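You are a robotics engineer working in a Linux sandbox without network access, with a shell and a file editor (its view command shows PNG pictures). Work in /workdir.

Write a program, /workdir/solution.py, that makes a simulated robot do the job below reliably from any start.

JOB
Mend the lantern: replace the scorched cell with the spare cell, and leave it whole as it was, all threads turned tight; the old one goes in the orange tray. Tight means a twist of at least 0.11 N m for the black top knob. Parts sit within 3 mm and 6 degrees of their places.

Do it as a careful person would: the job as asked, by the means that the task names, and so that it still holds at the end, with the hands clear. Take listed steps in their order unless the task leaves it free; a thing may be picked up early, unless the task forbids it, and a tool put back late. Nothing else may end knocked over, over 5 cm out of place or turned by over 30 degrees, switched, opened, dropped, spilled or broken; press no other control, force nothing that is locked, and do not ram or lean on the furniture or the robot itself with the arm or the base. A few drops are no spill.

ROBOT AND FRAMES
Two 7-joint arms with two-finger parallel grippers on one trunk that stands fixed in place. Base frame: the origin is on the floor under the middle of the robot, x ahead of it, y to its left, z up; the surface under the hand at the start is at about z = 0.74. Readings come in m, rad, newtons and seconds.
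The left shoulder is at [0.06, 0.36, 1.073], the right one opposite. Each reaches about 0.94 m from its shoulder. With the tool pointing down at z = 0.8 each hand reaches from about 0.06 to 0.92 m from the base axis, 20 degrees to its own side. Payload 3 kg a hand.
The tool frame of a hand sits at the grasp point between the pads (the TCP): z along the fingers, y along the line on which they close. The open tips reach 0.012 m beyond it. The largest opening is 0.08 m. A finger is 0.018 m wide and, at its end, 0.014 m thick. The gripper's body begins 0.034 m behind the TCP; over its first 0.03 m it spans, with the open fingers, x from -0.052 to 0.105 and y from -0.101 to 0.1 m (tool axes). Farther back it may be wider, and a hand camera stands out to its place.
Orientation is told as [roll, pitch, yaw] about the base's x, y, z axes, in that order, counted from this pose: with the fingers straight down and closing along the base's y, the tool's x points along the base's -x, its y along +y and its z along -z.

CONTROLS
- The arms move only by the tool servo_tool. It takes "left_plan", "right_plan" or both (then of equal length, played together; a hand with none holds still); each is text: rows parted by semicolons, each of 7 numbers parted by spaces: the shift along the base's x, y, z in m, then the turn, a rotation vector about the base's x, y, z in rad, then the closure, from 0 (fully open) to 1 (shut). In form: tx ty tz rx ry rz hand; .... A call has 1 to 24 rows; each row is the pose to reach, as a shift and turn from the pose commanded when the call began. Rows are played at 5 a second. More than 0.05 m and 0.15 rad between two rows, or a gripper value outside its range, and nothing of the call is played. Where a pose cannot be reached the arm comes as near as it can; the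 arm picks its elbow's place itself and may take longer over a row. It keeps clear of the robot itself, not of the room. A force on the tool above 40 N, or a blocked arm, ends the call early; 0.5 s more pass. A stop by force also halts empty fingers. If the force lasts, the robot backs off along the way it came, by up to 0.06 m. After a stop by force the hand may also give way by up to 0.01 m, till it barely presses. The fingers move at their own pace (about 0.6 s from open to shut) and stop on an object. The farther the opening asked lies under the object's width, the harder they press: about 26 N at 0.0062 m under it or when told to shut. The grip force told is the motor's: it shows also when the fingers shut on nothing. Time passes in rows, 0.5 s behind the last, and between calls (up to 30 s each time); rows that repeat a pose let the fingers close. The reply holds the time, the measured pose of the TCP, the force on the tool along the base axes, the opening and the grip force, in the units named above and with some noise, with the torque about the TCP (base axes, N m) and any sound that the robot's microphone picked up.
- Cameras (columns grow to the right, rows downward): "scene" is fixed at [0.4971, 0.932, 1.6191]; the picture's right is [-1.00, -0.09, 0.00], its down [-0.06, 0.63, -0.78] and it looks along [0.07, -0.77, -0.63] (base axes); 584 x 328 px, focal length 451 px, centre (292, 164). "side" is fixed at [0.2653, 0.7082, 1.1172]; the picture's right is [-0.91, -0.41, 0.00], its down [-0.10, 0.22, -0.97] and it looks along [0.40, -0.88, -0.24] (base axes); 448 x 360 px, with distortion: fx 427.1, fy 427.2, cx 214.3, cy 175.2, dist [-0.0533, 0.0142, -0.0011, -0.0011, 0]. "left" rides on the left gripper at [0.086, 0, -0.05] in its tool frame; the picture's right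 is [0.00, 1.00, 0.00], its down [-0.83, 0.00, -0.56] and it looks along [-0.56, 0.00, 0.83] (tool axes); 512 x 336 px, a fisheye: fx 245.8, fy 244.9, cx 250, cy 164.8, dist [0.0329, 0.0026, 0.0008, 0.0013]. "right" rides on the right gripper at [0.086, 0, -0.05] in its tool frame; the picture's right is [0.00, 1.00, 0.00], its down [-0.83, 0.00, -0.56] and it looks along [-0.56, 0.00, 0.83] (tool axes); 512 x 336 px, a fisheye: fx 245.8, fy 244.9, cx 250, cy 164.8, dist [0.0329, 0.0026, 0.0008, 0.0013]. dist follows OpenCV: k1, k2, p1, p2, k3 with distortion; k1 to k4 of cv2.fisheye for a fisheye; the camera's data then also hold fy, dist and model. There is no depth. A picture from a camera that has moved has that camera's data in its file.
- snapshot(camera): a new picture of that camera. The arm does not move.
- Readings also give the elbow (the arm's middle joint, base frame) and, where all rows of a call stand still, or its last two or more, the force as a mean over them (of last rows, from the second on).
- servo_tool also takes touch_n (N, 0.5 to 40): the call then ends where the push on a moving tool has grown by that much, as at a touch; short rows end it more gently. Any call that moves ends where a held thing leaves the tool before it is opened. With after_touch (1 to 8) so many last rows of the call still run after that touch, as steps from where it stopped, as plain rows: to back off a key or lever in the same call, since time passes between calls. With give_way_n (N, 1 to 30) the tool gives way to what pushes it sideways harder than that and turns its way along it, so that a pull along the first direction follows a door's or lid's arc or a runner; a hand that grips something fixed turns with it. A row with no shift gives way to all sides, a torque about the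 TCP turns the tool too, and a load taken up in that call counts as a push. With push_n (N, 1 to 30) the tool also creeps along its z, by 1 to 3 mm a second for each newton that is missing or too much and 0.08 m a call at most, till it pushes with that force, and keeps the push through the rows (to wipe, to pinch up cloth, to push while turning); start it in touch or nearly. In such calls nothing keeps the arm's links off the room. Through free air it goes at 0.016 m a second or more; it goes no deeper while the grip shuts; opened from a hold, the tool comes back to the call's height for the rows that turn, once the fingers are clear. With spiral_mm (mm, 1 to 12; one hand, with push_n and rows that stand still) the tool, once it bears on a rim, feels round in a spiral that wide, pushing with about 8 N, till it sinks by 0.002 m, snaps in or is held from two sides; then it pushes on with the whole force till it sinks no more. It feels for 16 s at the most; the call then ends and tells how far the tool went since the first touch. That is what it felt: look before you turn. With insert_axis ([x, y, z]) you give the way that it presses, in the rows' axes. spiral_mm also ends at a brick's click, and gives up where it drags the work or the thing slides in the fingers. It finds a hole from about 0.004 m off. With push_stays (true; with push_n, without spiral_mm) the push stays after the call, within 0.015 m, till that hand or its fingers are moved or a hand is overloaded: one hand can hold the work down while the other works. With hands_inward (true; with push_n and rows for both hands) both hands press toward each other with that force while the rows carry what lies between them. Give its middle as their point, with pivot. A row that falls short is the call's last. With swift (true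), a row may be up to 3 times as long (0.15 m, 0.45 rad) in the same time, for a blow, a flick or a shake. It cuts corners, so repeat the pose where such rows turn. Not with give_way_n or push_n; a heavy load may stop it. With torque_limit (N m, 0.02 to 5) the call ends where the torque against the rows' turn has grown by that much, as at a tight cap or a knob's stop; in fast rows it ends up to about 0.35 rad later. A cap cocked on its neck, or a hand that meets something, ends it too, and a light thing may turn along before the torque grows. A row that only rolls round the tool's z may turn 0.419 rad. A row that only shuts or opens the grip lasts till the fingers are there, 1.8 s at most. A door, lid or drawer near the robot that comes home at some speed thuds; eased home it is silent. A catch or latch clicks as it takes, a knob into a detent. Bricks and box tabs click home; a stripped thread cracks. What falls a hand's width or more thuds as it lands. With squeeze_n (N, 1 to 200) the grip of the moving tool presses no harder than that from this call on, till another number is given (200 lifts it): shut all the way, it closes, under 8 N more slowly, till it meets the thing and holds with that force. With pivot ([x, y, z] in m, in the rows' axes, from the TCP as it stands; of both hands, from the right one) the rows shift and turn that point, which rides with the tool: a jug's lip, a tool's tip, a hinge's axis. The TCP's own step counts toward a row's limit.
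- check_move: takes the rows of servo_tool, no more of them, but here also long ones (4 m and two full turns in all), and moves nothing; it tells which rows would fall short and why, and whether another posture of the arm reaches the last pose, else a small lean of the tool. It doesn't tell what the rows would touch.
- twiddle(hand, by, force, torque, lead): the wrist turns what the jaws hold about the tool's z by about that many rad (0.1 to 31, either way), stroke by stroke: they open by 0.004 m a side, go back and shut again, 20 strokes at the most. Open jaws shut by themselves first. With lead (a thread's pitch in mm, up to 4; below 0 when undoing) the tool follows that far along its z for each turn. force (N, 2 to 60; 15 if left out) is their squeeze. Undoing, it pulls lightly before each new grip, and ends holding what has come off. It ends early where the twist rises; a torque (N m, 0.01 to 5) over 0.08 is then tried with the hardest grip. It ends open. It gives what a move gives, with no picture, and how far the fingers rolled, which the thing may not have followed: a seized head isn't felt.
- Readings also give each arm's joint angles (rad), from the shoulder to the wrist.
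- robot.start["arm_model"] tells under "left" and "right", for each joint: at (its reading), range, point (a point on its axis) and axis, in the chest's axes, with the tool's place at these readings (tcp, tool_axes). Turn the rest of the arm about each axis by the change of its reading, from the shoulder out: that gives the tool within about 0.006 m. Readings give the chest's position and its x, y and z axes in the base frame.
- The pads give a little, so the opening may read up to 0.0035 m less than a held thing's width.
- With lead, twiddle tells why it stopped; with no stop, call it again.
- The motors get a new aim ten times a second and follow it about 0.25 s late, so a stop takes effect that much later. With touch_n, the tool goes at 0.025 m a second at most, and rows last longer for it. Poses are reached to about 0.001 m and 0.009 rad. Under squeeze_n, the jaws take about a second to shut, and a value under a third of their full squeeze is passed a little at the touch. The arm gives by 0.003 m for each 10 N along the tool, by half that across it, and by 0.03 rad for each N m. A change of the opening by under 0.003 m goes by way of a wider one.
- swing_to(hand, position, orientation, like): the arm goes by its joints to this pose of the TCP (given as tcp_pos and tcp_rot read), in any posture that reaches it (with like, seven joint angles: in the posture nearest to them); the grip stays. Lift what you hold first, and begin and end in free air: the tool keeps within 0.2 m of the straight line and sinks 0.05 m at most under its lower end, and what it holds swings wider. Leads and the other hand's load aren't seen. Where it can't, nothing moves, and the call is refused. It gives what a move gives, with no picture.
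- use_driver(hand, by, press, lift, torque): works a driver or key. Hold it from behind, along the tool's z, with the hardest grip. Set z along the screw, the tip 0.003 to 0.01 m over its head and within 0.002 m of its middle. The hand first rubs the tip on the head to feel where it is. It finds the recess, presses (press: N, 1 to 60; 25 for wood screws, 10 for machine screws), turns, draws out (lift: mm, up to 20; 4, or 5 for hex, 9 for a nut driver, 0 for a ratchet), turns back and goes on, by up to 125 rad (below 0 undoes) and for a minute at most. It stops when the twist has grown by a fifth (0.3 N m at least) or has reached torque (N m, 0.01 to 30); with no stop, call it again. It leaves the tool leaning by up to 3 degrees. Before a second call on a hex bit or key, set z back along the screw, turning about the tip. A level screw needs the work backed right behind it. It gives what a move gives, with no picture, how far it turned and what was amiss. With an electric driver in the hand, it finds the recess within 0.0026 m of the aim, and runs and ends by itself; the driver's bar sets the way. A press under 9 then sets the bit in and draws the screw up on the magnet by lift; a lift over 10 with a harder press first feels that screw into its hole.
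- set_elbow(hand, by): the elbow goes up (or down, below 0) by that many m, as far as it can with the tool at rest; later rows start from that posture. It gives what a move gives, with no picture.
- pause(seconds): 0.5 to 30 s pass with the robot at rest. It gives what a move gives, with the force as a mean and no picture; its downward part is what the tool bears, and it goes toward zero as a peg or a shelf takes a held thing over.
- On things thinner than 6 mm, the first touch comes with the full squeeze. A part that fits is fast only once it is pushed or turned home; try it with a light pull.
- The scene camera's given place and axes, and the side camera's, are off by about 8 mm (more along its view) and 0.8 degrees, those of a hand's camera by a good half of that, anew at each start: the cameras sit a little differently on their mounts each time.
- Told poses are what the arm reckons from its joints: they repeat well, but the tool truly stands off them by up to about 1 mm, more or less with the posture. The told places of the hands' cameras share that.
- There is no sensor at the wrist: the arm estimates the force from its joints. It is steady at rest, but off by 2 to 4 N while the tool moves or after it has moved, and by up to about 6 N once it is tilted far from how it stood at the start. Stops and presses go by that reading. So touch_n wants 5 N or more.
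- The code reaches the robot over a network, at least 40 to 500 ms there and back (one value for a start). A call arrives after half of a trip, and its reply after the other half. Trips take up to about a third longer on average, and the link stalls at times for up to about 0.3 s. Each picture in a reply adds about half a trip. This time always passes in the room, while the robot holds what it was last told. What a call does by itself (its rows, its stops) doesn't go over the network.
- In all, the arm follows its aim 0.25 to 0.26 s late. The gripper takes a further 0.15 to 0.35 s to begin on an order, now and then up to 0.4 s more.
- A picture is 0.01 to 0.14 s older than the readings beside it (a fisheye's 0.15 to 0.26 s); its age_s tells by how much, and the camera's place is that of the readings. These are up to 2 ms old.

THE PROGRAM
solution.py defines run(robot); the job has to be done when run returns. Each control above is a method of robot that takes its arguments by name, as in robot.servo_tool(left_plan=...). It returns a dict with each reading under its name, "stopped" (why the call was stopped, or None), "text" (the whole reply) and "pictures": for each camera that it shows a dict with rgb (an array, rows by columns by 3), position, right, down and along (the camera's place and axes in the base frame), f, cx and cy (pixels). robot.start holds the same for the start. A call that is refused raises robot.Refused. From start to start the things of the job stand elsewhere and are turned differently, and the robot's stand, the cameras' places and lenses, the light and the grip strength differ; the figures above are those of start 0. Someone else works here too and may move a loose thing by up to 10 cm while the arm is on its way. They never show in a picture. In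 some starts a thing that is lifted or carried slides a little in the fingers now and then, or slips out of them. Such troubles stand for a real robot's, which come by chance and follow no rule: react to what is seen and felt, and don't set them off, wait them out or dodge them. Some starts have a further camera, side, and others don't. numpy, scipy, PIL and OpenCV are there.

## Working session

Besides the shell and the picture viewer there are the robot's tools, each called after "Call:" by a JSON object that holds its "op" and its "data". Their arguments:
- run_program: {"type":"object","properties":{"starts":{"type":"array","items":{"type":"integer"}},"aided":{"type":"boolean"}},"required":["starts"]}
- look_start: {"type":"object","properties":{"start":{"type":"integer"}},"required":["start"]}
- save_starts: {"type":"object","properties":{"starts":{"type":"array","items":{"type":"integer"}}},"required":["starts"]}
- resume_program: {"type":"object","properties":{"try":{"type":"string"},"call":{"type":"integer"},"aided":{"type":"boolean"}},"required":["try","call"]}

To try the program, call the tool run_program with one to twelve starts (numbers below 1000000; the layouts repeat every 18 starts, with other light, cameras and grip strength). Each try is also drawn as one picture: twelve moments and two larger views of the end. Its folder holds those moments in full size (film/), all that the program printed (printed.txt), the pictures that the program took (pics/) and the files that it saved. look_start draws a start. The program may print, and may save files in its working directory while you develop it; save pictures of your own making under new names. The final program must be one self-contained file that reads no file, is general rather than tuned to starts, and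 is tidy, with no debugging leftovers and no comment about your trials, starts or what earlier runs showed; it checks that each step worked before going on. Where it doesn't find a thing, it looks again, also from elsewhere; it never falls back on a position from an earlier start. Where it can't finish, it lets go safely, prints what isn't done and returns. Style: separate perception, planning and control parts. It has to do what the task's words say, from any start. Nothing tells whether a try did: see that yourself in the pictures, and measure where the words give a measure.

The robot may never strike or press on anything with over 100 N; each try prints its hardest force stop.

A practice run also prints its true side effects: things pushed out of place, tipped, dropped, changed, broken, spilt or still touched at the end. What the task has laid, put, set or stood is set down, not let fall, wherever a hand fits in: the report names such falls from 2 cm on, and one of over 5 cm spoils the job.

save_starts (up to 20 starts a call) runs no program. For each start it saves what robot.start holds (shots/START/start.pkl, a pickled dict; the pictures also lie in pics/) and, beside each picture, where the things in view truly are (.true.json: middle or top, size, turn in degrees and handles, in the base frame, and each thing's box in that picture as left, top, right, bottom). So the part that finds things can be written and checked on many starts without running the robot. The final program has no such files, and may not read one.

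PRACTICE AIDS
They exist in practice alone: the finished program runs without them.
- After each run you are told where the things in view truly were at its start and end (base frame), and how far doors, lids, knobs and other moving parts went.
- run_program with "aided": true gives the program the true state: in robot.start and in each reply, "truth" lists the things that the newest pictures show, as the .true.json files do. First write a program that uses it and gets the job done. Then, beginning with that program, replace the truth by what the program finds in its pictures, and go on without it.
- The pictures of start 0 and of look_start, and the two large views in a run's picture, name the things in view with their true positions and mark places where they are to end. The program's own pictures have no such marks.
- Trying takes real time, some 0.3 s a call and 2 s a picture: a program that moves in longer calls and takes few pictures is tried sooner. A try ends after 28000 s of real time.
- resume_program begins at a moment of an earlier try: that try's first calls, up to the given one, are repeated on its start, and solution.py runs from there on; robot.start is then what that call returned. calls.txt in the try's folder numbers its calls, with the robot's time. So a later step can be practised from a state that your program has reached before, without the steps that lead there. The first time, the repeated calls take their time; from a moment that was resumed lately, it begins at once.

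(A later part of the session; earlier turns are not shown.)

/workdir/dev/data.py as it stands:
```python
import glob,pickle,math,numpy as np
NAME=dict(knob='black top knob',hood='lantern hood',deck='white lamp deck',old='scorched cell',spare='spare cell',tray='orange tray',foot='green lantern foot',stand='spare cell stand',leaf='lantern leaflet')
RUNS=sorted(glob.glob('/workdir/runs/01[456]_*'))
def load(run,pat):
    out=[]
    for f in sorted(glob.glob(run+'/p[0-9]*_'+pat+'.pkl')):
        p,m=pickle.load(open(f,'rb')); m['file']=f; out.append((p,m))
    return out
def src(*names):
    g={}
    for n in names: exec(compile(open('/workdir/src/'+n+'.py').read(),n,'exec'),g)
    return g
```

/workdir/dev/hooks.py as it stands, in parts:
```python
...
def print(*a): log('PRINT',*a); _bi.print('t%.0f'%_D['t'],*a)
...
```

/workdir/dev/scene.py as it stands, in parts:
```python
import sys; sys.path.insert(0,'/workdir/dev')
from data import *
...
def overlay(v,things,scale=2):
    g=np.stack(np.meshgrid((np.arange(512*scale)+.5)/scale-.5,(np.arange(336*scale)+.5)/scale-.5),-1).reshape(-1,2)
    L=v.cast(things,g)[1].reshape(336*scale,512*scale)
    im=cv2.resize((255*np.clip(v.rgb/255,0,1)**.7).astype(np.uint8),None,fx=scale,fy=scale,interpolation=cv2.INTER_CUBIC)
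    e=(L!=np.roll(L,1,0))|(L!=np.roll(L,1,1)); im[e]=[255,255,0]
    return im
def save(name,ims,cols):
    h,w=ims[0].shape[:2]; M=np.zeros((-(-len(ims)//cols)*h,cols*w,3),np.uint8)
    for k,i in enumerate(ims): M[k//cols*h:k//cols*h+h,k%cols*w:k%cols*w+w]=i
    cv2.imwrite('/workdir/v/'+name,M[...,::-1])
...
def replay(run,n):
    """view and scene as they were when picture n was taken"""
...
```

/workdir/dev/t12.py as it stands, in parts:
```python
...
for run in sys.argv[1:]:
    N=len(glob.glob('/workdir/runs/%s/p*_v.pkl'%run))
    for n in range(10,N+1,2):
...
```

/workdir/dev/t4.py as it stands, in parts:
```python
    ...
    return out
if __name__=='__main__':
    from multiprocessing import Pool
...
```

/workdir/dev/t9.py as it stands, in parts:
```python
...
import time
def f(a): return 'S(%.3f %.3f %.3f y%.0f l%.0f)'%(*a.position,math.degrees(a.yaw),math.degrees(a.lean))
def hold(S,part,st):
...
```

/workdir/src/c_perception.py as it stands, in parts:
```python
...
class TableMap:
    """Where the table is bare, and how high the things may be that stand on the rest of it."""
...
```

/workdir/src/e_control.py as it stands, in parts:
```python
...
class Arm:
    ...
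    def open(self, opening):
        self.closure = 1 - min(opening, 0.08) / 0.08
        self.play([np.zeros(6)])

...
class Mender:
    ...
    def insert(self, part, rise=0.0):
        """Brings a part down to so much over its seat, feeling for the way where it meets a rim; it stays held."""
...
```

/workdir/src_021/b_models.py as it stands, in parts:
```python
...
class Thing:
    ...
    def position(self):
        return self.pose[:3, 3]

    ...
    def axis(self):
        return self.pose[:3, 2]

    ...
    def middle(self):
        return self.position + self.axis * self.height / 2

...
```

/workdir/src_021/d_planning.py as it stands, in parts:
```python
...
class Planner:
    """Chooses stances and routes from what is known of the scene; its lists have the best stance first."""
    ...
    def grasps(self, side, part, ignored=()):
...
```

```bash
cd /workdir && for s in 0 1 4 5 7 8 15; do echo "== $s"; grep -E 'DROP|PRINT|clear_way' runs/022_start$s/log.txt | uniq -f2 | cut -c1-220 | head -24; done; python - <<'EOF'
import sys; sys.path.insert(0,'/workdir/dev')
from scene import *
import glob
ims=[]
for s in (0,1,4,5,7,8,15):
    run='022_start%d'%s; n=len(glob.glob('/workdir/runs/%s/p*_v.pkl'%run))
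    v,S,m=replay(run,n); ims.append(overlay(v,S.things,1))
save('fail22.png',ims,3)
EOF
```

```text
== 0
t0 c0 DROPPLAN {('scorched cell', 1): (0.7061410541933237, np.float64(0.6)), ('hood', 1): (0.8553587013852715, np.float64(0.0)), ('knob', 2): (0.8806000896690241, np.float64(0.0))}
t236 c176   DROP hood 1 S(0.7059 -0.1347 0.8745 y20 l0) tilt 0.0
t240 c179 PRINT Trouble: the hood has slipped out of the fingers.
t351 c258  DROP scorched cell 1 S(0.7080 0.0913 0.8476 y-144 l30) tilt 0.6
t355 c261 PRINT Trouble: the scorched cell has slipped out of the fingers.
t587 c415   DROP knob 2 S(0.5521 -0.1512 0.8949 y81 l0) tilt 0
t591 c418 PRINT Trouble: the knob has slipped out of the fingers.
t657 c465 PRINT Trouble: the fingers have missed the knob.
t732 c517   clear_way knob
t735 c520 PRINT Trouble: no hand can get at the knob.
t735 c520   clear_way knob
t736 c523 PRINT Trouble: no hand can get at the knob.
t736 c523   clear_way knob
t738 c526 PRINT Trouble: no hand can get at the knob.
t738 c526   clear_way knob
t740 c529 PRINT Trouble: no hand can get at the knob.
t740 c529   clear_way knob
t742 c532 PRINT Trouble: no hand can get at the knob.
t747 c534 PRINT Not done: screw the knob tight; leave the lantern as it stood; check the work.
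== 1
t0 c0 DROPPLAN {('hood', 1): (0.6751679103630578, np.float64(0.0)), ('hood', 2): (0.4066102244402018, np.float64(0.0)), ('scorched cell', 1): (0.3848474612721742, np.float64(0.0))}
t288 c182   DROP hood 1 S(0.7460 -0.2643 0.8806 y7 l-0) tilt 0.0
t293 c185 PRINT Trouble: the hood has slipped out of the fingers.
t342 c216  clear_way scorched cell
t345 c219 PRINT Trouble: no hand can get at the scorched cell.
t345 c219  clear_way scorched cell
t348 c222 PRINT Trouble: no hand can get at the scorched cell.
t348 c222  clear_way scorched cell
t350 c225 PRINT Trouble: no hand can get at the scorched cell.
t350 c225  clear_way scorched cell
t353 c228 PRINT Trouble: no hand can get at the scorched cell.
t353 c228  clear_way scorched cell
t356 c231 PRINT Trouble: no hand can get at the scorched cell.
t356 c231  clear_way scorched cell
t358 c234 PRINT Trouble: no hand can get at the scorched cell.
t358 c234  clear_way scorched cell
t361 c237 PRINT Trouble: no hand can get at the scorched cell.
t361 c237  clear_way scorched cell
t364 c240 PRINT Trouble: no hand can get at the scorched cell.
t371 c242 PRINT Not done: lay the scorched cell in the tray; put the spare cell in; put the lamp deck back; put the hood back; screw the knob tight; leave the lantern as it stood; check the work.
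== 4
t0 c0 DROPPLAN {('hood', 1): (0.8495744761724233, np.float64(0.0)), ('spare cell', 1): (0.3468517649211329, np.float64(0.0)), ('lamp deck', 1): (0.7259042357658186, np.float64(0.0))}
t269 c187   DROP hood 1 S(0.6954 -0.0390 0.8759 y26 l0) tilt 0.0
t274 c190 PRINT Trouble: the hood has slipped out of the fingers.
t304 c210   DROP lamp deck 1 S(0.5928 -0.1804 0.8415 y19 l0) tilt 0.0
t308 c213 PRINT Trouble: the lamp deck has slipped out of the fingers.
t439 c284    DROP spare cell 1 S(0.7657 -0.1806 0.8517 y25 l-0) tilt 0
t444 c287 PRINT Trouble: the spare cell has slipped out of the fingers.
t635 c393 PRINT Trouble: stopped in row 2 (right hand): the arm was blocked (forearm on something outside); the commanded pose is now the measured one.
t657 c403 PRINT Trouble: the fingers have met something over the hood.
t682 c417 PRINT Trouble: stopped in row 2 (right hand): the arm was blocked (forearm on something outside); the commanded pose is now the measured one.
t683 c419 PRINT Trouble: stopped in row 2 (right hand): the arm was blocked; the commanded pose is now the measured one.
t717 c439 PRINT Trouble: the hood has slipped out of the fingers.
t723 c443   clear_way hood
t727 c446 PRINT Trouble: no hand can get at the hood.
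t732 c448 PRINT Not done: put the hood back; screw the knob tight; leave the lantern as it stood; check the work.
== 5
t0 c0 DROPPLAN {('hood', 1): (0.2988113360268582, np.float64(0.6)), ('hood', 2): (0.8389545344775774, np.float64(0.0)), ('scorched cell', 1): (0.4628854436893757, np.float64(-0.6))}
t247 c170   DROP hood 1 S(0.6515 -0.1351 0.9841 y21 l-0) tilt 0
t252 c173 PRINT Trouble: the hood has slipped out of the fingers.
t330 c222 PRINT Trouble: the right arm has fallen short.
t334 c224 PRINT Trouble: the scorched cell has slipped out of the fingers.
t369 c245 PRINT Trouble: the right arm has no way there.
t584 c370 PRINT Trouble: the hood has slipped out of the fingers.
t589 c374   clear_way hood
t592 c377 PRINT Trouble: no hand can get at the hood.
t592 c377   clear_way hood
t594 c380 PRINT Trouble: no hand can get at the hood.
t594 c380   clear_way hood
t596 c383 PRINT Trouble: no hand can get at the hood.
t596 c383   clear_way hood
t598 c386 PRINT Trouble: no hand can get at the hood.
t598 c386   clear_way hood
t600 c389 PRINT Trouble: no hand can get at the hood.
t600 c389   clear_way hood
t602 c392 PRINT Trouble: no hand can get at the hood.
t602 c392   clear_way hood
t604 c395 PRINT Trouble: no hand can get at the hood.
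t610 c397 PRINT Not done: put the hood back; screw the knob tight; leave the lantern as it stood; check the work.
== 7
t0 c0 DROPPLAN {('knob', 2): (0.8608901337427046, np.float64(-0.6)), ('hood', 2): (0.5750766598870816, np.float64(0.6)), ('lamp deck', 2): (0.4679258427859775, np.float64(-0.6))}
t544 c312   DROP lamp deck 2 S(0.6066 -0.2424 0.9224 y12 l-34) tilt -0.6
t549 c315 PRINT Trouble: the lamp deck has slipped out of the fingers.
t598 c341 PRINT Trouble: something is in the way of the lamp deck.
t754 c425   DROP hood 2 S(0.6900 -0.0308 0.9926 y28 l34) tilt 0.6
t758 c428 PRINT Trouble: the hood has slipped out of the fingers.
t887 c490 PRINT Trouble: the fingers have met something over the hood.
t934 c512 PRINT Trouble: the right arm has fallen short.
t1051 c577   DROP knob 2 S(0.7143 -0.1292 0.9054 y79 l1) tilt 0
t1056 c580 PRINT Trouble: the knob has slipped out of the fingers.
t1061 c584   clear_way knob
t1065 c587 PRINT Trouble: no hand can get at the knob.
t1065 c587   clear_way knob
t1068 c590 PRINT Trouble: no hand can get at the knob.
t1068 c590   clear_way knob
t1070 c593 PRINT Trouble: no hand can get at the knob.
t1070 c593   clear_way knob
t1073 c596 PRINT Trouble: no hand can get at the knob.
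t1073 c596   clear_way knob
t1075 c599 PRINT Trouble: no hand can get at the knob.
t1075 c599   clear_way knob
t1078 c602 PRINT Trouble: no hand can get at the knob.
t1078 c602   clear_way knob
t1081 c605 PRINT Trouble: no hand can get at the knob.
== 8
t0 c0 DROPPLAN {('lamp deck', 2): (0.3728671286791117, np.float64(0.0)), ('spare cell', 1): (0.1994433832845347, np.float64(-0.6)), ('knob', 2): (0.5763565992332685, np.float64(0.6))}
t410 c259   DROP spare cell 1 S(0.7542 -0.3106 0.8611 y20 l0) tilt -0.6
t414 c262 PRINT Trouble: the spare cell has slipped out of the fingers.
t418 c266   clear_way spare cell
t421 c269 PRINT Trouble: no hand can get at the spare cell.
t421 c269   clear_way spare cell
t424 c272 PRINT Trouble: no hand can get at the spare cell.
t424 c272   clear_way spare cell
t426 c275 PRINT Trouble: no hand can get at the spare cell.
t426 c275   clear_way spare cell
t428 c278 PRINT Trouble: no hand can get at the spare cell.
t428 c278   clear_way spare cell
t431 c281 PRINT Trouble: no hand can get at the spare cell.
t431 c281   clear_way spare cell
t434 c284 PRINT Trouble: no hand can get at the spare cell.
t434 c284   clear_way spare cell
t436 c287 PRINT Trouble: no hand can get at the spare cell.
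t442 c289 PRINT Not done: put the spare cell in; put the lamp deck back; put the hood back; screw the knob tight; leave the lantern as it stood; check the work.
== 15
t0 c0 DROPPLAN {('knob', 1): (0.4033905521928436, np.float64(0.0)), ('spare cell', 1): (0.3864034897360352, np.float64(0.6)), ('hood', 2): (0.28548967135874415, np.float64(-0.6))}
t210 c155   DROP knob 1 S(0.5714 -0.2235 0.8700 y117 l0) tilt 0
t214 c158 PRINT Trouble: the knob has slipped out of the fingers.
t374 c263   DROP spare cell 1 S(0.6313 -0.3615 0.8609 y24 l40) tilt 0.6
t378 c266 PRINT Trouble: the spare cell has slipped out of the fingers.
t493 c341   DROP hood 2 S(0.5008 -0.1003 0.9697 y30 l-34) tilt -0.6
t497 c344 PRINT Trouble: the hood has slipped out of the fingers.
t597 c408   clear_way knob
t602 c411 PRINT Trouble: no hand can get at the knob.
t602 c411   clear_way knob
t604 c414 PRINT Trouble: no hand can get at the knob.
t604 c414   clear_way knob
t605 c417 PRINT Trouble: no hand can get at the knob.
t605 c417   clear_way knob
t607 c420 PRINT Trouble: no hand can get at the knob.
t607 c420   clear_way knob
t609 c423 PRINT Trouble: no hand can get at the knob.
t609 c423   clear_way knob
t611 c426 PRINT Trouble: no hand can get at the knob.
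t611 c426   clear_way knob
t613 c429 PRINT Trouble: no hand can get at the knob.
t613 c429   clear_way knob
t615 c432 PRINT Trouble: no hand can get at the knob.
t620 c434 PRINT Not done: screw the knob tight; leave the lantern as it stood; check the work.
```

View /workdir/v/fail22.png

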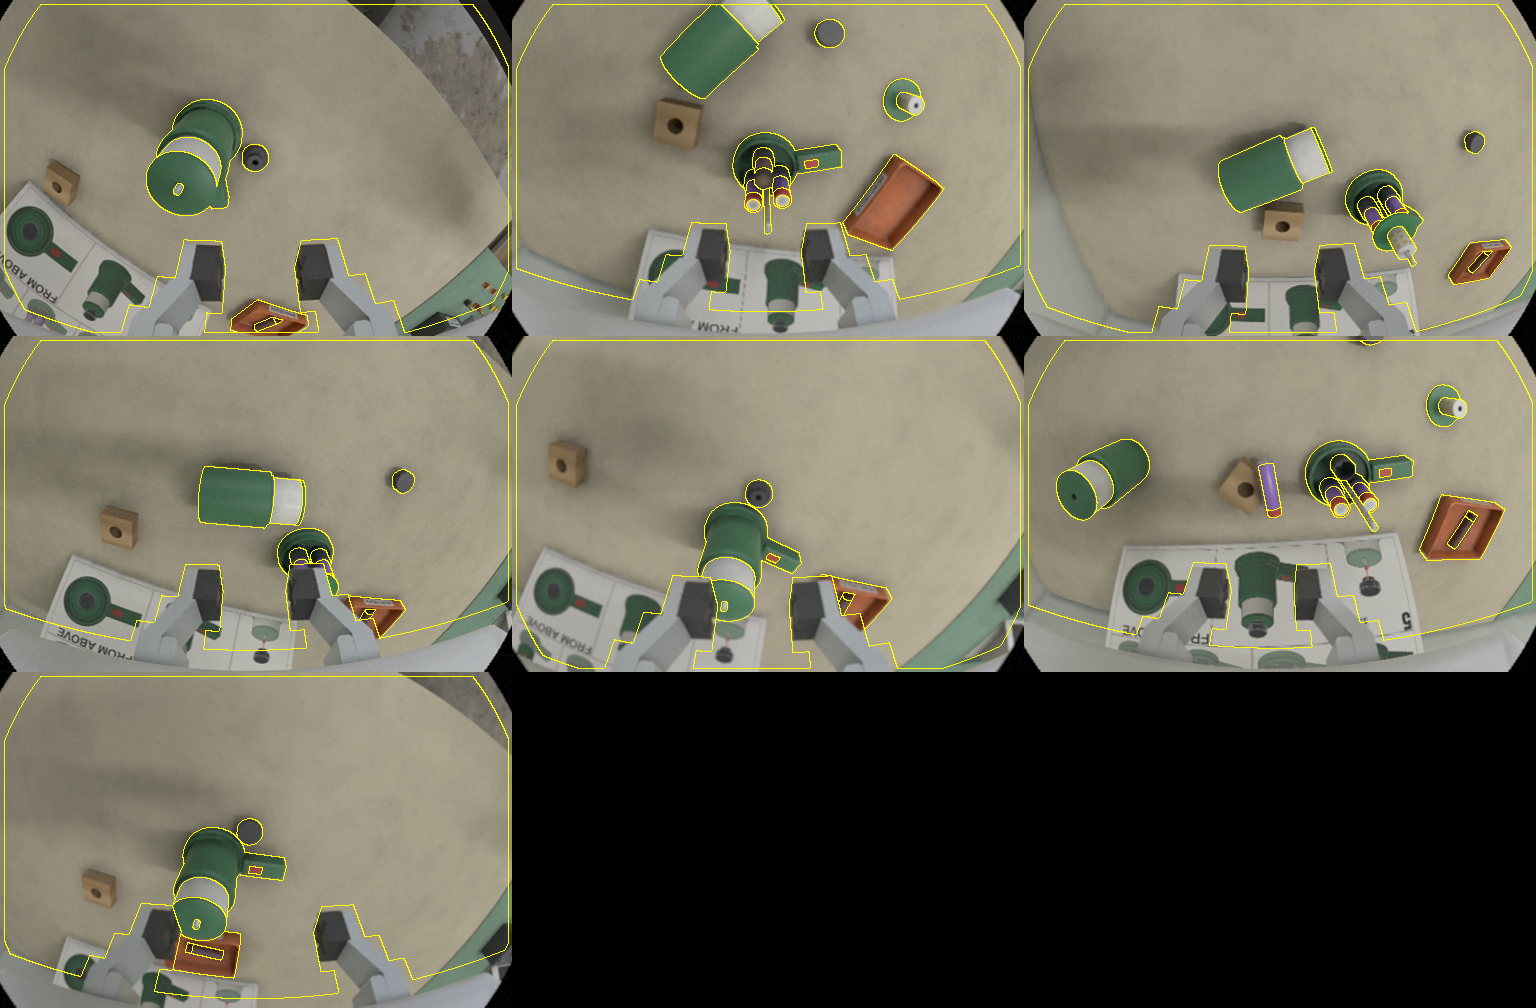

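```bash
cd /workdir && cat > dev/t14.py <<'EOF'
import sys; sys.path.insert(0,'/workdir/dev')
from scene import *
import glob
def last(run,n=None):
    n=n or len(glob.glob('/workdir/runs/%s/p*_v.pkl'%run))
    v,S,m=replay(run,n); S.map=TableMap.__new__(TableMap); vars(S.map).update(pickle.load(open('/workdir/runs/%s/map.pkl'%run,'rb')))
    return v,S,m
def fmt(a): return 'S(%.3f %.3f %.3f y%.0f l%.0f)'%(*a.position,math.degrees(a.yaw),math.degrees(a.lean))
if __name__=='__main__':
  for s,k in((0,'knob'),(7,'knob'),(15,'knob'),(1,'old'),(1,'hood'),(5,'hood'),(4,'hood'),(8,'spare')):
    v,S,m=last('022_start%d'%s); P=Planner(S); t=getattr(S,k)
    print(s,k,'pos',t.middle.round(3),'axis',t.axis.round(2),'foot',S.foot.position.round(3),'truth',m['all'][NAME[k]]['centre'],m['all'][NAME[k]].get('tilt'))
    for side in('right','left'):
        print('   ',side,[fmt(g) for g in P.grasps(side,t)[:3]],'ignoring foot',[fmt(g) for g in P.grasps(side,t,[S.foot])[:2]])
EOF
python dev/t14.py; awk '/put_in hood/{f=1} f' runs/022_start4/log.txt | grep -v 'look p' | cut -c1-200 | head -70
```

```text
0 knob pos [ 0.535 -0.055  0.75 ] axis [0. 0. 1.] foot [ 0.543 -0.116  0.74 ] truth [0.539, -0.052, 0.75] 180
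    right [] ignoring foot ['S(0.535 -0.055 0.757 y33 l0)', 'S(0.535 -0.055 0.757 y18 l0)']
    left [] ignoring foot ['S(0.535 -0.055 0.757 y-41 l0)', 'S(0.535 -0.055 0.757 y-56 l0)']
7 knob pos [ 0.684 -0.123  0.75 ] axis [0. 0. 1.] foot [ 0.748 -0.13   0.74 ] truth [0.688, -0.121, 0.75] 180
    right [] ignoring foot ['S(0.684 -0.123 0.757 y21 l0)', 'S(0.684 -0.123 0.757 y6 l0)']
    left [] ignoring foot ['S(0.684 -0.123 0.757 y-38 l0)', 'S(0.684 -0.123 0.757 y-53 l0)']
15 knob pos [ 0.572 -0.225  0.75 ] axis [0. 0. 1.] foot [ 0.622 -0.259  0.74 ] truth [0.572, -0.224, 0.75] 0
    right [] ignoring foot ['S(0.572 -0.225 0.757 y15 l0)', 'S(0.572 -0.225 0.757 y-0 l0)']
    left [] ignoring foot ['S(0.572 -0.225 0.757 y-49 l0)', 'S(0.572 -0.225 0.757 y-64 l0)']
1 old pos [ 0.793 -0.171  0.786] axis [0. 0. 1.] foot [ 0.808 -0.164  0.74 ] truth [0.792, -0.17, 0.786] 0
    right [] ignoring foot []
    left [] ignoring foot []
1 hood pos [ 0.676 -0.242  0.772] axis [-0.83  0.56  0.  ] foot [ 0.808 -0.164  0.74 ] truth [0.675, -0.242, 0.772] 90
    right [] ignoring foot []
    left [] ignoring foot []
5 hood pos [ 0.627 -0.21   0.772] axis [-0.16  0.99  0.  ] foot [ 0.704 -0.11   0.74 ] truth [0.628, -0.209, 0.772] 90
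    right [] ignoring foot ['S(0.621 -0.170 0.772 y99 l-50)', 'S(0.621 -0.170 0.772 y99 l-25)']
    left [] ignoring foot ['S(0.621 -0.170 0.772 y-81 l20)', 'S(0.621 -0.170 0.772 y-81 l35)']
4 hood pos [ 0.642 -0.295  0.772] axis [-0.51  0.86  0.  ] foot [ 0.684 -0.155  0.74 ] truth [0.641, -0.295, 0.772] 90
    right [] ignoring foot ['S(0.621 -0.260 0.772 y121 l-50)', 'S(0.621 -0.260 0.772 y-59 l35)']
    left [] ignoring foot ['S(0.621 -0.260 0.772 y-239 l-50)', 'S(0.621 -0.260 0.772 y-59 l35)']
8 spare pos [ 0.8   -0.287  0.749] axis [0.97 0.26 0.  ] foot [ 0.769 -0.208  0.74 ] truth [0.789, -0.288, 0.773] 90
    right [] ignoring foot []
    left [] ignoring foot []
t546 c349 put_in hood
t546 c349  insert hood
t546 c349   pick hood
t551 c351    approach [2: S(0.6548 0.0738 0.7722 y106 l-25)] 0.9050 -> S(0.6548 0.0738 0.7722 y106 l-25) S(0.6550 0.0736 0.9191 y106 l-25) cpu0.0
t551 c352    check hood -> True knob[0.3 1.2 -0.1] hood[0.1 0.8 -0.3] tilt90/90 old[-0.8 3.3 -4.5] tilt90/90 tray[1. 2.] foot[-0.3 1.2] y-0/-112 cpu0.3
t564 c356    lower 0.8217 -> False S(0.6545 0.0737 0.8217 y107 l-25) cpu0.0
t564 c357    check hood -> True knob[0.  1.1 -0.2] hood[-0.4 0.9 0.1] tilt90/90 old[-0.8 3.3 -4.5] tilt90/90 tray[1. 2.] foot[-0.3 1.2] y-0/-112 cpu0.6
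t570 c359    lower 0.7721 -> False S(0.6546 0.0735 0.7719 y106 l-25) cpu0.0
t573 c361    grip hood -> None w0.0502 cpu0.0
t575 c363      fit_held True [-1.3  0.4 -0.6] lean65.1
t575 c363    check None -> True knob[0.1 1.5 -0.1] hood*[-1. 2. 0.] tilt90/90 old[-0.8 3.3 -4.5] tilt90/90 tray[1. 2.] foot[-0.3 1.2] y-0/-112 cpu0.9
t575 c363   park hood right
t582 c365    approach [295: S(0.5813 -0.3223 0.7716 y184 l-25)] 0.7800 -> S(0.5813 -0.3223 0.7716 y184 l-25) S(0.5810 -0.3228 0.8114 y184 l-25) cpu0.1
t582 c366      fit_held True [ 0.3 -0.9 -0.7] lean65.7
t582 c366    check None -> True knob[0.1 1.5 -0.1] hood*[-1.4 0.6 -0.2] tilt90/90 old[-0.8 3.3 -4.5] tilt90/90 foot[-0.3 1.2] y-0/-112 cpu0.2
t588 c368      ! stopped in row 16 (right hand): the force on the tool changed by as mu [] [0.5816, -0.3229, 0.7722] [-1.9, 0.0, 1.9]
t588 c368    lower 0.7637 -> True S(0.5816 -0.3229 0.7722 y184 l-25) cpu0.0
t591 c371    check hood -> True knob[0.1 1.5 -0.1] hood[-0.2 0.8 -0.2] tilt90/90 old[-0.8 3.3 -4.5] tilt90/90 foot[-0.3 1.2] y-0/-112 cpu0.3
t591 c371   pick hood
t597 c373    approach [6: S(0.5808 -0.3193 0.7718 y184 l-50)] 0.9050 -> S(0.5808 -0.3193 0.7718 y184 l-50) S(0.5804 -0.3202 0.9198 y184 l-50) cpu0.0
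t597 c374    check hood -> True knob[0.1 1.5 -0.1] hood[1. 0.9 0. ] tilt90/90 old[-0.8 3.3 -4.5] tilt90/90 foot[0.1 1.4] y2/-112 cpu0.3
t604 c377      ! stopped in row 9 (right hand): the arm was blocked (forearm on somethi [] [0.5815, -0.3196, 0.8989] [-0.1, -0.2, 1.0]
t604 c377    lower 0.8220 -> True S(0.5815 -0.3196 0.8989 y185 l-50) cpu0.0
t607 c379    approach [6: S(0.5820 -0.3191 0.7720 y184 l-50)] 0.9050 -> S(0.5820 -0.3191 0.7720 y184 l-50) S(0.5819 -0.3190 0.9198 y184 l-50) cpu0.0
t607 c380    check hood -> True knob[0.1 1.5 -0.1] hood[1.  0.6 -0. ] tilt90/90 old[-0.8 3.3 -4.5] tilt90/90 foot[-0.2 0.8] y2/-112 cpu0.3
t618 c384      ! stopped in row 6 (right hand): the arm was blocked (forearm on somethi [] [0.5834, -0.3202, 0.8602] [-0.2, 1.3, 2.5]
t618 c384    lower 0.8220 -> True S(0.5834 -0.3202 0.8602 y184 l-50) cpu0.0
t620 c386    approach [6: S(0.5819 -0.3196 0.7720 y185 l-50)] 0.9050 -> S(0.5819 -0.3196 0.7720 y185 l-50) S(0.5820 -0.3196 0.9197 y184 l-50) cpu0.0
t620 c387    check hood -> True knob[0.1 1.5 -0.1] hood[0.8 1. -0. ] tilt90/90 old[-0.8 3.3 -4.5] tilt90/90 foot[-0.3 1.3] y2/-112 cpu0.3
t632 c391    lower 0.8220 -> False S(0.5820 -0.3181 0.8230 y184 l-50) cpu0.0
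t632 c392    check hood -> True knob[0.1 1.5 -0.1] hood[0.7 0.6 0.3] tilt90/90 old[-0.8 3.3 -4.5] tilt90/90 foot[-0.2 1. ] y0/-112 cpu0.4
t635 c393      ! stopped in row 2 (right hand): the arm was blocked (forearm on somethi [] [0.5815, -0.3188, 0.822] [-1.1, 0.6, 1.3]
t635 c393 PRINT Trouble: stopped in row 2 (right hand): the arm was blocked (forearm on something outside); the commanded pose is now the measured one.
t635 c393 put_in hood
t635 c393  insert hood
t635 c393   pick hood
t638 c395    approach [6: S(0.5816 -0.3194 0.7723 y184 l-50)] 0.9050 -> S(0.5816 -0.3194 0.7723 y184 l-50) S(0.5815 -0.3193 0.9199 y184 l-50) cpu0.0
t638 c396    check hood -> True knob[0.1 1.5 -0.1] hood[1.  0.7 -0.1] tilt90/90 old[-0.8 3.3 -4.5] tilt90/90 foot[-0.1 1. ] y2/-112 cpu0.3
t650 c400    lower 0.8219 -> False S(0.5824 -0.3193 0.8219 y184 l-50) cpu0.0
t650 c401    check hood -> True knob[0.1 1.5 -0.1] hood[0.7 0.5 0.2] tilt90/90 old[-0.8 3.3 -4.5] tilt90/90 foot[-0.2 0.9] y0/-112 cpu0.4
t657 c403      ! stopped in row 17 (right hand): the arm was blocked (forearm on someth [] [0.5814, -0.3053, 0.7786] [-0.2, 1.4, 1.1]
t657 c403    lower 0.7722 -> True S(0.5814 -0.3053 0.7786 y185 l-50) cpu0.0
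t657 c403 PRINT Trouble: the fingers have met something over the hood.
t657 c403 put_in hood
t657 c403  insert hood
t657 c403   pick hood
t659 c405    approach [6: S(0.5817 -0.3196 0.7722 y184 l-50)] 0.9050 -> S(0.5817 -0.3196 0.7722 y184 l-50) S(0.5816 -0.3197 0.9201 y184 l-50) cpu0.0
t659 c406    check hood -> True knob[0.1 1.5 -0.1] hood[-0.1 0.7 0.9] tilt90/90 old[-0.8 3.3 -4.5] tilt90/90 foot[-0.3 1.4] y1/-112 cpu0.3
t672 c410    lower 0.8219 -> False S(0.5821 -0.3169 0.8218 y183 l-50) cpu0.0
t672 c411    check hood -> True knob[0.1 1.5 -0.1] hood[-0.3 0.4 0.8] tilt90/90 old[-0.8 3.3 -4.5] tilt90/90 foot[-0.6 0.9] y1/-112 cpu0.4
t680 c416    lower 0.7718 -> False S(0.5821 -0.3180 0.7715 y182 l-50) cpu0.0
t682 c417      ! stopped in row 2 (right hand): the arm was blocked (forearm on somethi [] [0.5812, -0.3168, 0.7718] [-0.9, 0.1, 0.7]
t682 c417 PRINT Trouble: stopped in row 2 (right hand): the arm was blocked (forearm on something outside); the commanded pose is now the measured one.
t682 c417 put_in hood
t682 c417  insert hood
t682 c417   pick hood
t683 c419      ! stopped in row 2 (right hand): the arm was blocked; the commanded pose [] [0.5813, -0.3167, 0.7721] [-1.1, -0.1, 1.1]
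t683 c419 PRINT Trouble: stopped in row 2 (right hand): the arm was blocked; the commanded pose is now the measured one.
t683 c419 put_in hood
t683 c419  insert hood
t683 c419   pick hood
t685 c421    approach [6: S(0.5816 -0.3173 0.7718 y182 l-50)] 0.9050 -> S(0.5816 -0.3173 0.7718 y182 l-50) S(0.5809 -0.3170 0.9198 y182 l-50) cpu0.0
t685 c422    check hood -> True knob[-0.1 -0.1 -0.1] hood[0. 0.5 0.8] tilt90/90 old[-0.8 3.3 -4.5] tilt90/90 foot[-0.3 1. ] y1/-112 cpu0.4
t697 c426    lower 0.8218 -> False S(0.5822 -0.3171 0.8221 y182 l-50) cpu0.0
t697 c427    check hood -> True knob[-0.1 -0.1 -0.1] hood[-0.5 0.6 0.7] tilt90/90 old[-0.8 3.3 -4.5] tilt90/90 foot[-0.7 0.9] y0/-112 cpu0.3
t703 c429    lower 0.7717 -> False S(0.5805 -0.3174 0.7716 y182 l-50) cpu0.0
t709 c434    grip hood -> None w0.0506 cpu0.0
t710 c435      ! stopped in row 2 (right hand): the arm was blocked; the commanded pose [] [0.5802, -0.3162, 0.7732] [0.9, 0.8, 2.1]
t710 c435 PRINT Trouble: stopped in row 2 (right hand): the arm was blocked; the commanded pose is now the measured one.
t710 c435 park hood right
```

```bash
cd /workdir && awk '/DROP knob/{f=1} f' runs/022_start0/log.txt | grep -v 'look p' | sed 's/old\[[^]]*\] tilt90\/90//; s/tray\[[^]]*\]//; s/cpu.*//' | cut -c1-180 | head -70; echo; awk '/put_in hood/{f=1} f' runs/022_start5/log.txt | grep -v 'look p' | sed 's/old\[[^]]*\] tilt90\/90//; s/tray\[[^]]*\]//; s/cpu.*//' | cut -c1-180 | head -30;  awk '/ dispose/{f=1} f' runs/022_start5/log.txt | grep -v 'look p' | sed 's/tray\[[^]]*\]//; s/cpu.*//' | cut -c1-200 | head -30
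```

```text
t587 c415   DROP knob 2 S(0.5521 -0.1512 0.8949 y81 l0) tilt 0
t589 c416     !  ['heard: thud'] [0.5432, -0.1159, 0.9046] [1.2, -1.3, -2.0]
t591 c418 PRINT Trouble: the knob has slipped out of the fingers.
t592 c419 screw_on
t592 c419  search knob
t600 c425  search knob -> None knob[-2.2 -6.9 -0.2] tilt0/180  foot[-0.6 -0.8] y-1/-140 
t600 c425  insert knob 0.0062
t600 c425   pick knob
t606 c427    approach [1: S(0.6318 -0.1109 0.7570 y174 l0)] 0.9050 -> S(0.6318 -0.1109 0.7570 y174 l0) S(0.6322 -0.1105 0.9160 y174 l0) 
t606 c428    check knob -> True knob[2.6 -1.2 -0.2] tilt0/180   foot[-0.9 -0.1] y-1/-140 
t618 c432    lower 0.8069 -> False S(0.6365 -0.1056 0.8070 y174 l-0) 
t618 c433    check knob -> True knob[8.1 -2.5 -0.1] tilt0/180   foot[-0.9 -0.1] y-1/-140 
t626 c438    lower 0.7570 -> False S(0.6425 -0.1066 0.7574 y174 l-0) 
t631 c443    grip knob -> None w0.0281 
t633 c445      fit_held True [-1.4  0.1 -1.8] lean-0.1
t633 c445    check None -> True knob*[6.4 -1.2 1.1] tilt0/179   foot[-0.9 -0.1] y-1/-140 
t637 c447   approach [1: S(0.5436 -0.1163 0.8943 y101 l-0)] 0.7800 -> S(0.5436 -0.1163 0.8943 y101 l-0) S(0.5433 -0.1154 0.9041 y100 l-0) 
t637 c448     fit_held False [ 0. -0.  0.] lean-0.1
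t637 c448   check lantern -> True knob*[0.9 -6.9 1.8] tilt0/179   foot[-1.2 0.4] y-1/-140 
t640 c450   lower 0.8943 -> False S(0.5437 -0.1156 0.8934 y101 l-0) 
t640 c451     fit_held True [ 0.7 -0.   0.1] lean-0.1
t640 c451   check lantern -> True knob*[1.5 -7.8 1. ] tilt0/180   foot[-0.8 -0.6] y-1/-140 
t644 c456     fit_held True [ 0.6 -0.   0. ] lean-0.2
t644 c456   check lantern -> True knob*[1.7 -8.4 1.2] tilt0/180   foot[-0.9 -0.6] y-1/-140 
t647 c458     ! stopped in row 4 (right hand): the force on the tool changed by as muc [] [0.5434, -0.1152, 0.8883] [1.1, -0.6, 0.5]
t647 c458   lower 0.8714 -> True S(0.5434 -0.1152 0.8883 y100 l-0) 
t651 c461  watch_lantern -> 0.0004 undone35.64 Tz0.01 F[1.1, -0.2, -2.0] rel131   foot[-1. -0.8] y-1/-140 
t655 c463  watch_lantern -> 0.0011 undone35.64 Tz0.04 F[1.8, 0.7, -1.7] rel285   foot[-1.2 -0.4] y-1/-140 
t657 c465 PRINT Trouble: the fingers have missed the knob.
t658 c466 screw_on
t658 c466  search knob
t665 c470  search knob -> None knob[2.7 3.5 -5.1] tilt0/90  foot[-0.7 -0.7] y-1/-140 
t665 c470  insert knob 0.0062
t665 c470   pick knob
t670 c472    approach [21: S(0.4087 0.2055 0.7570 y58 l0)] 0.9050 -> S(0.4087 0.2055 0.7570 y58 l0) S(0.4079 0.2055 0.9159 y58 l-0) 
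t670 c473    check knob -> True knob[1.5 2.3 -5.1] tilt0/90  foot[-0.7 -0.7] y-1/-140 
t683 c477    lower 0.8070 -> False S(0.4073 0.2046 0.8072 y58 l0) 
t683 c478    check knob -> True knob[2.1 3.3 -5. ] tilt0/90   foot[-0.7 -0.7] y-1/-140 
t691 c483    lower 0.7571 -> False S(0.4088 0.2056 0.7563 y58 l0) 
t693 c485    grip knob -> None w0.0278 
t695 c487      fit_held False [ 0. -0.  0.] lean0.1
t695 c487    check None -> True knob*[2.1 2.8 -4.8] tilt1/89   foot[-0.7 -0.7] y-1/-140 
t699 c489   approach [1: S(0.5433 -0.1155 0.8961 y100 l0)] 0.7800 -> S(0.5433 -0.1155 0.8961 y100 l0) S(0.5427 -0.1159 0.9059 y100 l0) 
t699 c490     fit_held False [0. 0. 0.] lean0.1
t699 c490   check lantern -> True knob*[-0.3 4.2 -5.3] tilt0/89   foot[-0.8 -1. ] y-1/-140 
t703 c492   lower 0.8959 -> False S(0.5434 -0.1155 0.8967 y101 l0) 
t703 c493     fit_held False [0. 0. 0.] lean0.1
t703 c493   check lantern -> True knob*[-0.6 4.6 -4.5] tilt0/89   foot[-0.8 -0.3] y-1/-140 
t707 c498     fit_held False [0. 0. 0.] lean0.1
t707 c498   check lantern -> True knob*[-0.2 4.2 -4.8] tilt1/89   foot[-1.2 -0.3] y-1/-140 
t712 c503     ! stopped in row 6 (right hand): the force on the tool changed by as muc [] [0.5429, -0.1149, 0.8881] [1.6, 0.2, 0.0]
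t712 c503   lower 0.8732 -> True S(0.5429 -0.1149 0.8881 y100 l-0) 
t716 c505    !  ['heard: thud'] [0.543, -0.1148, 0.8871] [1.5, -1.5, -1.0]
t716 c506  watch_lantern -> -0.0017 undone35.64 Tz-0.04 F[1.5, -1.5, -1.0] rel330   foot[-1. -0.5] y-1/-140 
t720 c508  watch_lantern -> -0.0049 undone35.65 Tz-0.01 F[1.1, 0.6, -0.2] rel330   foot[-1. -0.4] y-1/-140 
t724 c512 PRINT Trouble: the fingers have missed the knob.
t726 c513 screw_on
t726 c513  search knob
t732 c517  search knob -> None knob[-3.4 -4.3 -0.2] tilt0/180  foot[-0.8 -0.7] y-1/-140 
t732 c517  insert knob 0.0062
t732 c517   clear_way knob
t732 c517    search knob
t735 c520    search knob -> None knob[-3.5 -3.3 -0.2] tilt0/180  foot[-0.8 -0.8] y-0/-140 
t735 c520 PRINT Trouble: no hand can get at the knob.
t735 c520 screw_on
t735 c520  insert knob 0.0062
t735 c520   clear_way knob
t735 c520    search knob
t736 c523    search knob -> None knob[-3.8 -3.6 -0.2] tilt0/180  foot[-1. -0.9] y-1/-140 
t736 c523 PRINT Trouble: no hand can get at the knob.

t542 c350 put_in hood
t542 c350  insert hood
t542 c350   pick hood
t552 c353    approach [6: S(0.5461 -0.1749 0.7721 y203 l-50)] 0.9050 -> S(0.5461 -0.1749 0.7721 y203 l-50) S(0.5461 -0.1747 0.9195 y202 l-50) 
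t552 c354    check hood -> True knob[-0.5 0.4 -0.1] hood[-0.8 -0.2 -0.1] tilt90/90   foot[-0.9 -0.3] y-0/-139 
t565 c358    lower 0.8219 -> False S(0.5443 -0.1769 0.8224 y203 l-50) 
t565 c359    check hood -> True knob[0. -1.1 -0.2] hood[-0.3 -1. -0.1] tilt90/90   foot[-0.8 -1.1] y-0/-139 
t571 c361    lower 0.7719 -> False S(0.5451 -0.1778 0.7718 y203 l-50) 
t577 c366    grip hood -> None w0.0506 
t578 c368      fit_held True [-0.7 -0.7 -0. ] lean39.9
t578 c368    check None -> True knob[-0.3 -1.1 -0.1] hood*[-1.2 -0.8 0.2] tilt90/90   foot[-0.8 -1.1] y-0/-139 
t578 c368   park hood right
t584 c370      ! stopped in row 22 (right hand): the held thing left the tool; the comm [] [0.6556, -0.2423, 0.8702] [1.5, -1.6, 0.3]
t584 c370 PRINT Trouble: the hood has slipped out of the fingers.
t586 c371 put_in hood
t586 c371  search hood
t589 c374  search hood -> None knob[0.1 -0.1 -0.1] hood[-0.6 -0.3 -0.2] tilt90/90   foot[-0.4 0. ] y-1/-139 
t589 c374  insert hood
t589 c374   clear_way hood
t589 c374    search hood
t592 c377    search hood -> None knob[0.3 -0.4 -0.1] hood[-0.7 -1.2 -0.1] tilt90/90   foot[-0.4 0. ] y-1/-139 
t592 c377 PRINT Trouble: no hand can get at the hood.
t592 c377 put_in hood
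t592 c377  insert hood
t592 c377   clear_way hood
t592 c377    search hood
t594 c380    search hood -> None knob[0.2 -0.5 -0.1] hood[-0.7 -1. -0.1] tilt90/90   foot[-0.4 0. ] y-1/-139 
t594 c380 PRINT Trouble: no hand can get at the hood.
t594 c380 put_in hood
t594 c380  insert hood
t299 c205 dispose
t299 c205  pick scorched cell
t303 c207   approach [1: S(0.6917 -0.0941 0.8050 y-49 l35)] 0.9050 -> S(0.6917 -0.0941 0.8050 y-49 l35) S(0.6923 -0.0934 0.9186 y-50 l17) 
t303 c208   check scorched cell -> True knob[0.5 1. -0.1] hood[-0.2 -0.5 -0.3] tilt90/90 deck[-1.6 0.7 0.2] spare[-0.4 -1.5 0.5]  foot[-0.6 0.3] y-0/-139 
t312 c211   lower 0.8552 -> False S(0.6903 -0.0946 0.8550 y-49 l35) 
t312 c212   check scorched cell -> True knob[0.5 1. -0.1] hood[-0.3 -0.8 -0.1] tilt90/90 deck[-2.  1.8 0.1] spare[-0.4 -1.5 0.5]  foot[-0.4 0.5] y-1/-139 
t318 c214   lower 0.8054 -> False S(0.6912 -0.0942 0.8057 y-50 l35) 
t321 c216   grip scorched cell -> None w0.0177 
t324 c219     fit_held True [-0.3 -0.2 -0.7] lean34.9
t324 c219   check None -> True knob[0.5 1. -0.1] hood[-0.3 -1.5 0.1] tilt90/90 deck[-2.  1.8 0.1] old*[-0.  0.1 1. ] spare[-0.4 -1.5 0.5]  foot[-0.5 0.2] y-1/-139 
t330 c222    !  ['right hand out of reach, approached as far as the arm can: row 4 (row 4: the arm is stretched; short by 0.005 m and 0.14'] [0.7298, -0.0051, 0.8568] [0.5, -2.5, -1.2]
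t330 c222 PRINT Trouble: the right arm has fallen short.
t330 c222 park scorched cell right
t334 c224 PRINT Trouble: the scorched cell has slipped out of the fingers.
t335 c225 dispose
t335 c225  search scorched cell
t338 c228  search scorched cell -> None knob[-0.3 0.3 -0.1] hood[-0.3 -1.5 0.1] tilt90/90 deck[-2.  1.8 0.1] old[0.8 -1.3 0. ] tilt90/90 spare[-0.4 -1.5 0.5]  foot[-0.7 -0.8] y-0/-139 
t338 c228  pick scorched cell
t343 c230   approach [3: S(0.7060 0.1220 0.7558 y54 l20)] 0.9050 -> S(0.7060 0.1220 0.7558 y54 l20) S(0.7063 0.1218 0.9194 y54 l17) 
t343 c231   check scorched cell -> True knob[-0.3 0.3 -0.1] hood[-0.3 -1.5 0.1] tilt90/90 old[-0.4 -0.1 0. ] tilt90/90 spare[-0.4 -1.5 0.5]  foot[-0.7 -0.8] y-0/-139 
t356 c235   lower 0.8058 -> False S(0.7046 0.1235 0.8054 y53 l20) 
t356 c236   check scorched cell -> True knob[-0.3 0.3 -0.1] hood[-0.3 -1.5 0.1] tilt90/90 old[-0.3 -0.2 0.4] tilt90/90 spare[-0.4 -1.5 0.5]  foot[-0.7 -0.8] y-0/-139 
t365 c241   lower 0.7558 -> False S(0.7047 0.1229 0.7556 y53 l20) 
t367 c243   grip scorched cell -> None w0.0173 
t369 c245     fit_held True [ 0.1  0.2 -0.9] lean110.0
t369 c245   check None -> True knob[-0.3 0.3 -0.1] hood[-0.3 -1.5 0.1] tilt90/90 old*[-0.9 -0.6 1.4] tilt90/90 spare[-0.4 -1.5 0.5]  foot[-0.7 -0.8] y-0/-139 
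t369 c245 PRINT Trouble: the right arm has no way there.
t369 c245 park scorched cell right
t377 c248  approach [112: S(0.5658 0.1267 0.7549 y224 l20)] 0.7800 -> S(0.5658 0.1267 0.7549 y224 l20) S(0.5651 0.1272 0.7955 y224 l17) 
t377 c249    fit_held True [ 0.3 -0.8  0.2] lean110.0
```

```bash
cd /workdir && grep -l -i -E 'left the tool|slipped' runs/*/printed.txt runs/*/log.txt 2>/dev/null | grep -v 022_ ; grep -h -i -E 'left the tool' runs/0[01]*/printed.txt runs/018*/log.txt runs/021*/log.txt runs/022*/log.txt | cut -c1-200; ls runs | cut -d_ -f1 | uniq -c | tr '\n' ' '; for s in 2 10 12 14 7; do echo == $s; grep -E 'approach.*l-[345]|blocked|short|met some' runs/022_start$s/log.txt | cut -c1-150; done
```

```text
runs/015_start14/printed.txt
runs/015_start4/printed.txt
runs/015_start6/printed.txt
runs/018_start4/printed.txt
runs/021_start12/printed.txt
runs/021_start16/printed.txt
runs/021_start7/printed.txt
runs/016_start14/log.txt
runs/016_start18/log.txt
runs/016_start4/log.txt
runs/016_start6/log.txt
runs/018_start4/log.txt
runs/021_start12/log.txt
runs/021_start16/log.txt
runs/021_start7/log.txt
   STOPPED stopped in row 1 (right hand): the held thing left the tool; the commanded pose is now the measured one [ 0.5495 -0.297   0.8376]
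   STOPPED stopped in row 14 (left hand): the held thing left the tool; the commanded pose is now the measured one [0.7046 0.192  0.9798]
   STOPPED stopped in row 16 (left hand): the held thing left the tool; the commanded pose is now the measured one [0.7115 0.1612 0.9805]
t328 c229    ! stopped in row 24 (right hand): the held thing left the tool; the comm [] [0.7973, -0.1104, 0.8284] [1.5, 2.5, 0.5]
t284 c171     ! stopped in row 14 (right hand): the held thing left the tool; the comm [] [0.6196, 0.0994, 0.8745] [-1.1, 0.0, 0.0]
t542 c319     ! stopped in row 7 (right hand): the held thing left the tool; the comma [] [0.6404, 0.0674, 0.9735] [-0.2, -1.0, 0.3]
t560 c377     ! stopped in row 10 (right hand): the held thing left the tool; the comm [] [0.6544, -0.2693, 0.9736] [1.1, 0.1, 0.5]
t717 c439    ! stopped in row 19 (right hand): the held thing left the tool; the comm [] [0.61, -0.3188, 0.863] [-1.9, 0.9, 1.0]
t584 c370      ! stopped in row 22 (right hand): the held thing left the tool; the comm [] [0.6556, -0.2423, 0.8702] [1.5, -1.6, 0.3]
t799 c446      ! stopped in row 4 (right hand): the held thing left the tool; the comma [] [0.6202, -0.0571, 0.8114] [-1.5, 0.3, 0.3]
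      1 002       1 003       1 004       1 005       1 006       1 007       1 008       1 009       1 010       1 011       1 012       1 013       2 014      12 015      12 016       1 017       6 018       1 019       1 020      12 021      12 022 == 2
== 10
t423 c254  approach [24: S(0.8142 -0.0245 0.7696 y184 l-40)] 0.7800 -> S(0.8142 -0.0245 0.7696 y184 l-40) S(0.8141 -0.0243 0.8072 y184 l-40) cpu0.1
t550 c323    approach [6: S(0.4312 -0.2005 0.7719 y119 l-50)] 0.9050 -> S(0.4312 -0.2005 0.7719 y119 l-50) S(0.4315 -0.2002 0.9204 y119 l-50) cpu0.0
t600 c349    approach [6: S(0.4588 -0.1847 0.7718 y111 l-50)] 0.9050 -> S(0.4588 -0.1847 0.7718 y111 l-50) S(0.4585 -0.1839 0.9196 y111 l-50) cpu0.0
== 12
t521 c353    approach [315: S(0.6633 -0.3391 0.8372 y182 l-50)] 0.7800 -> S(0.6633 -0.3391 0.8372 y182 l-50) S(0.6626 -0.3392 0.8774 y182 l-50) cpu0.2
== 14
t385 c257  approach [8: S(0.8178 0.0744 0.7729 y189 l-35)] 0.7800 -> S(0.8178 0.0744 0.7729 y189 l-35) S(0.8183 0.0741 0.8119 y189 l-35) cpu0.2
t487 c314    approach [269: S(0.5150 0.0163 0.7884 y220 l-50)] 0.7800 -> S(0.5150 0.0163 0.7884 y220 l-50) S(0.5152 0.0152 0.8287 y220 l-50) cpu0.0
t604 c386    approach [6: S(0.6020 -0.4511 0.7717 y170 l-50)] 0.9050 -> S(0.6020 -0.4511 0.7717 y170 l-50) S(0.6029 -0.4510 0.9196 y170 l-50) cpu0.0
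== 7
t435 c251  approach [11: S(0.8129 0.0737 0.7719 y190 l-35)] 0.7800 -> S(0.8129 0.0737 0.7719 y190 l-35) S(0.8126 0.0723 0.8098 y189 l-35) cpu0.1
t558 c321    approach [7: S(0.4967 -0.2490 0.7567 y-46 l-50)] 0.9050 -> S(0.4967 -0.2490 0.7567 y-46 l-50) S(0.4982 -0.2489 0.9196 y-46 l-50) cpu0.0
t598 c342    check_move right hand would fall short: row 11 (row 11: joint 6 at its end (1 is at the shoulder); short by 0.021 m and 0.0 rad; another 
t677 c385    approach [6: S(0.6173 0.0693 0.7722 y129 l-50)] 0.9050 -> S(0.6173 0.0693 0.7722 y129 l-50) S(0.6164 0.0693 0.9200 y129 l-50) cpu0.0
t866 c479    approach [6: S(0.6477 0.0180 0.7719 y213 l-50)] 0.9050 -> S(0.6477 0.0180 0.7719 y213 l-50) S(0.6475 0.0182 0.9207 y213 l-50) cpu0.0
t887 c490 PRINT Trouble: the fingers have met something over the hood.
t887 c491      check_move right hand would fall short: row 11, 12 (row 11: joint 6 at its end (1 is at the shoulder); short by 0.006 m and 0.0 rad; an
t896 c494    approach [6: S(0.6476 0.0179 0.7718 y213 l-50)] 0.9050 -> S(0.6476 0.0179 0.7718 y33 l35) S(0.6480 0.0176 0.9185 y33 l17) cpu0.1
t934 c512 PRINT Trouble: the right arm has fallen short.
t934 c513    check_move right hand would fall short: row 2, 3, 4, 5 (row 2: joint 6 at its end (1 is at the shoulder); short by 0.009 m and 0.087 rad;
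t938 c515  approach [354: S(0.6632 -0.2789 0.8373 y188 l-50)] 0.7800 -> S(0.6825 0.0223 0.8373 y212 l-50) S(0.6824 0.0224 0.8773 y212 l-50) cpu0.0
```

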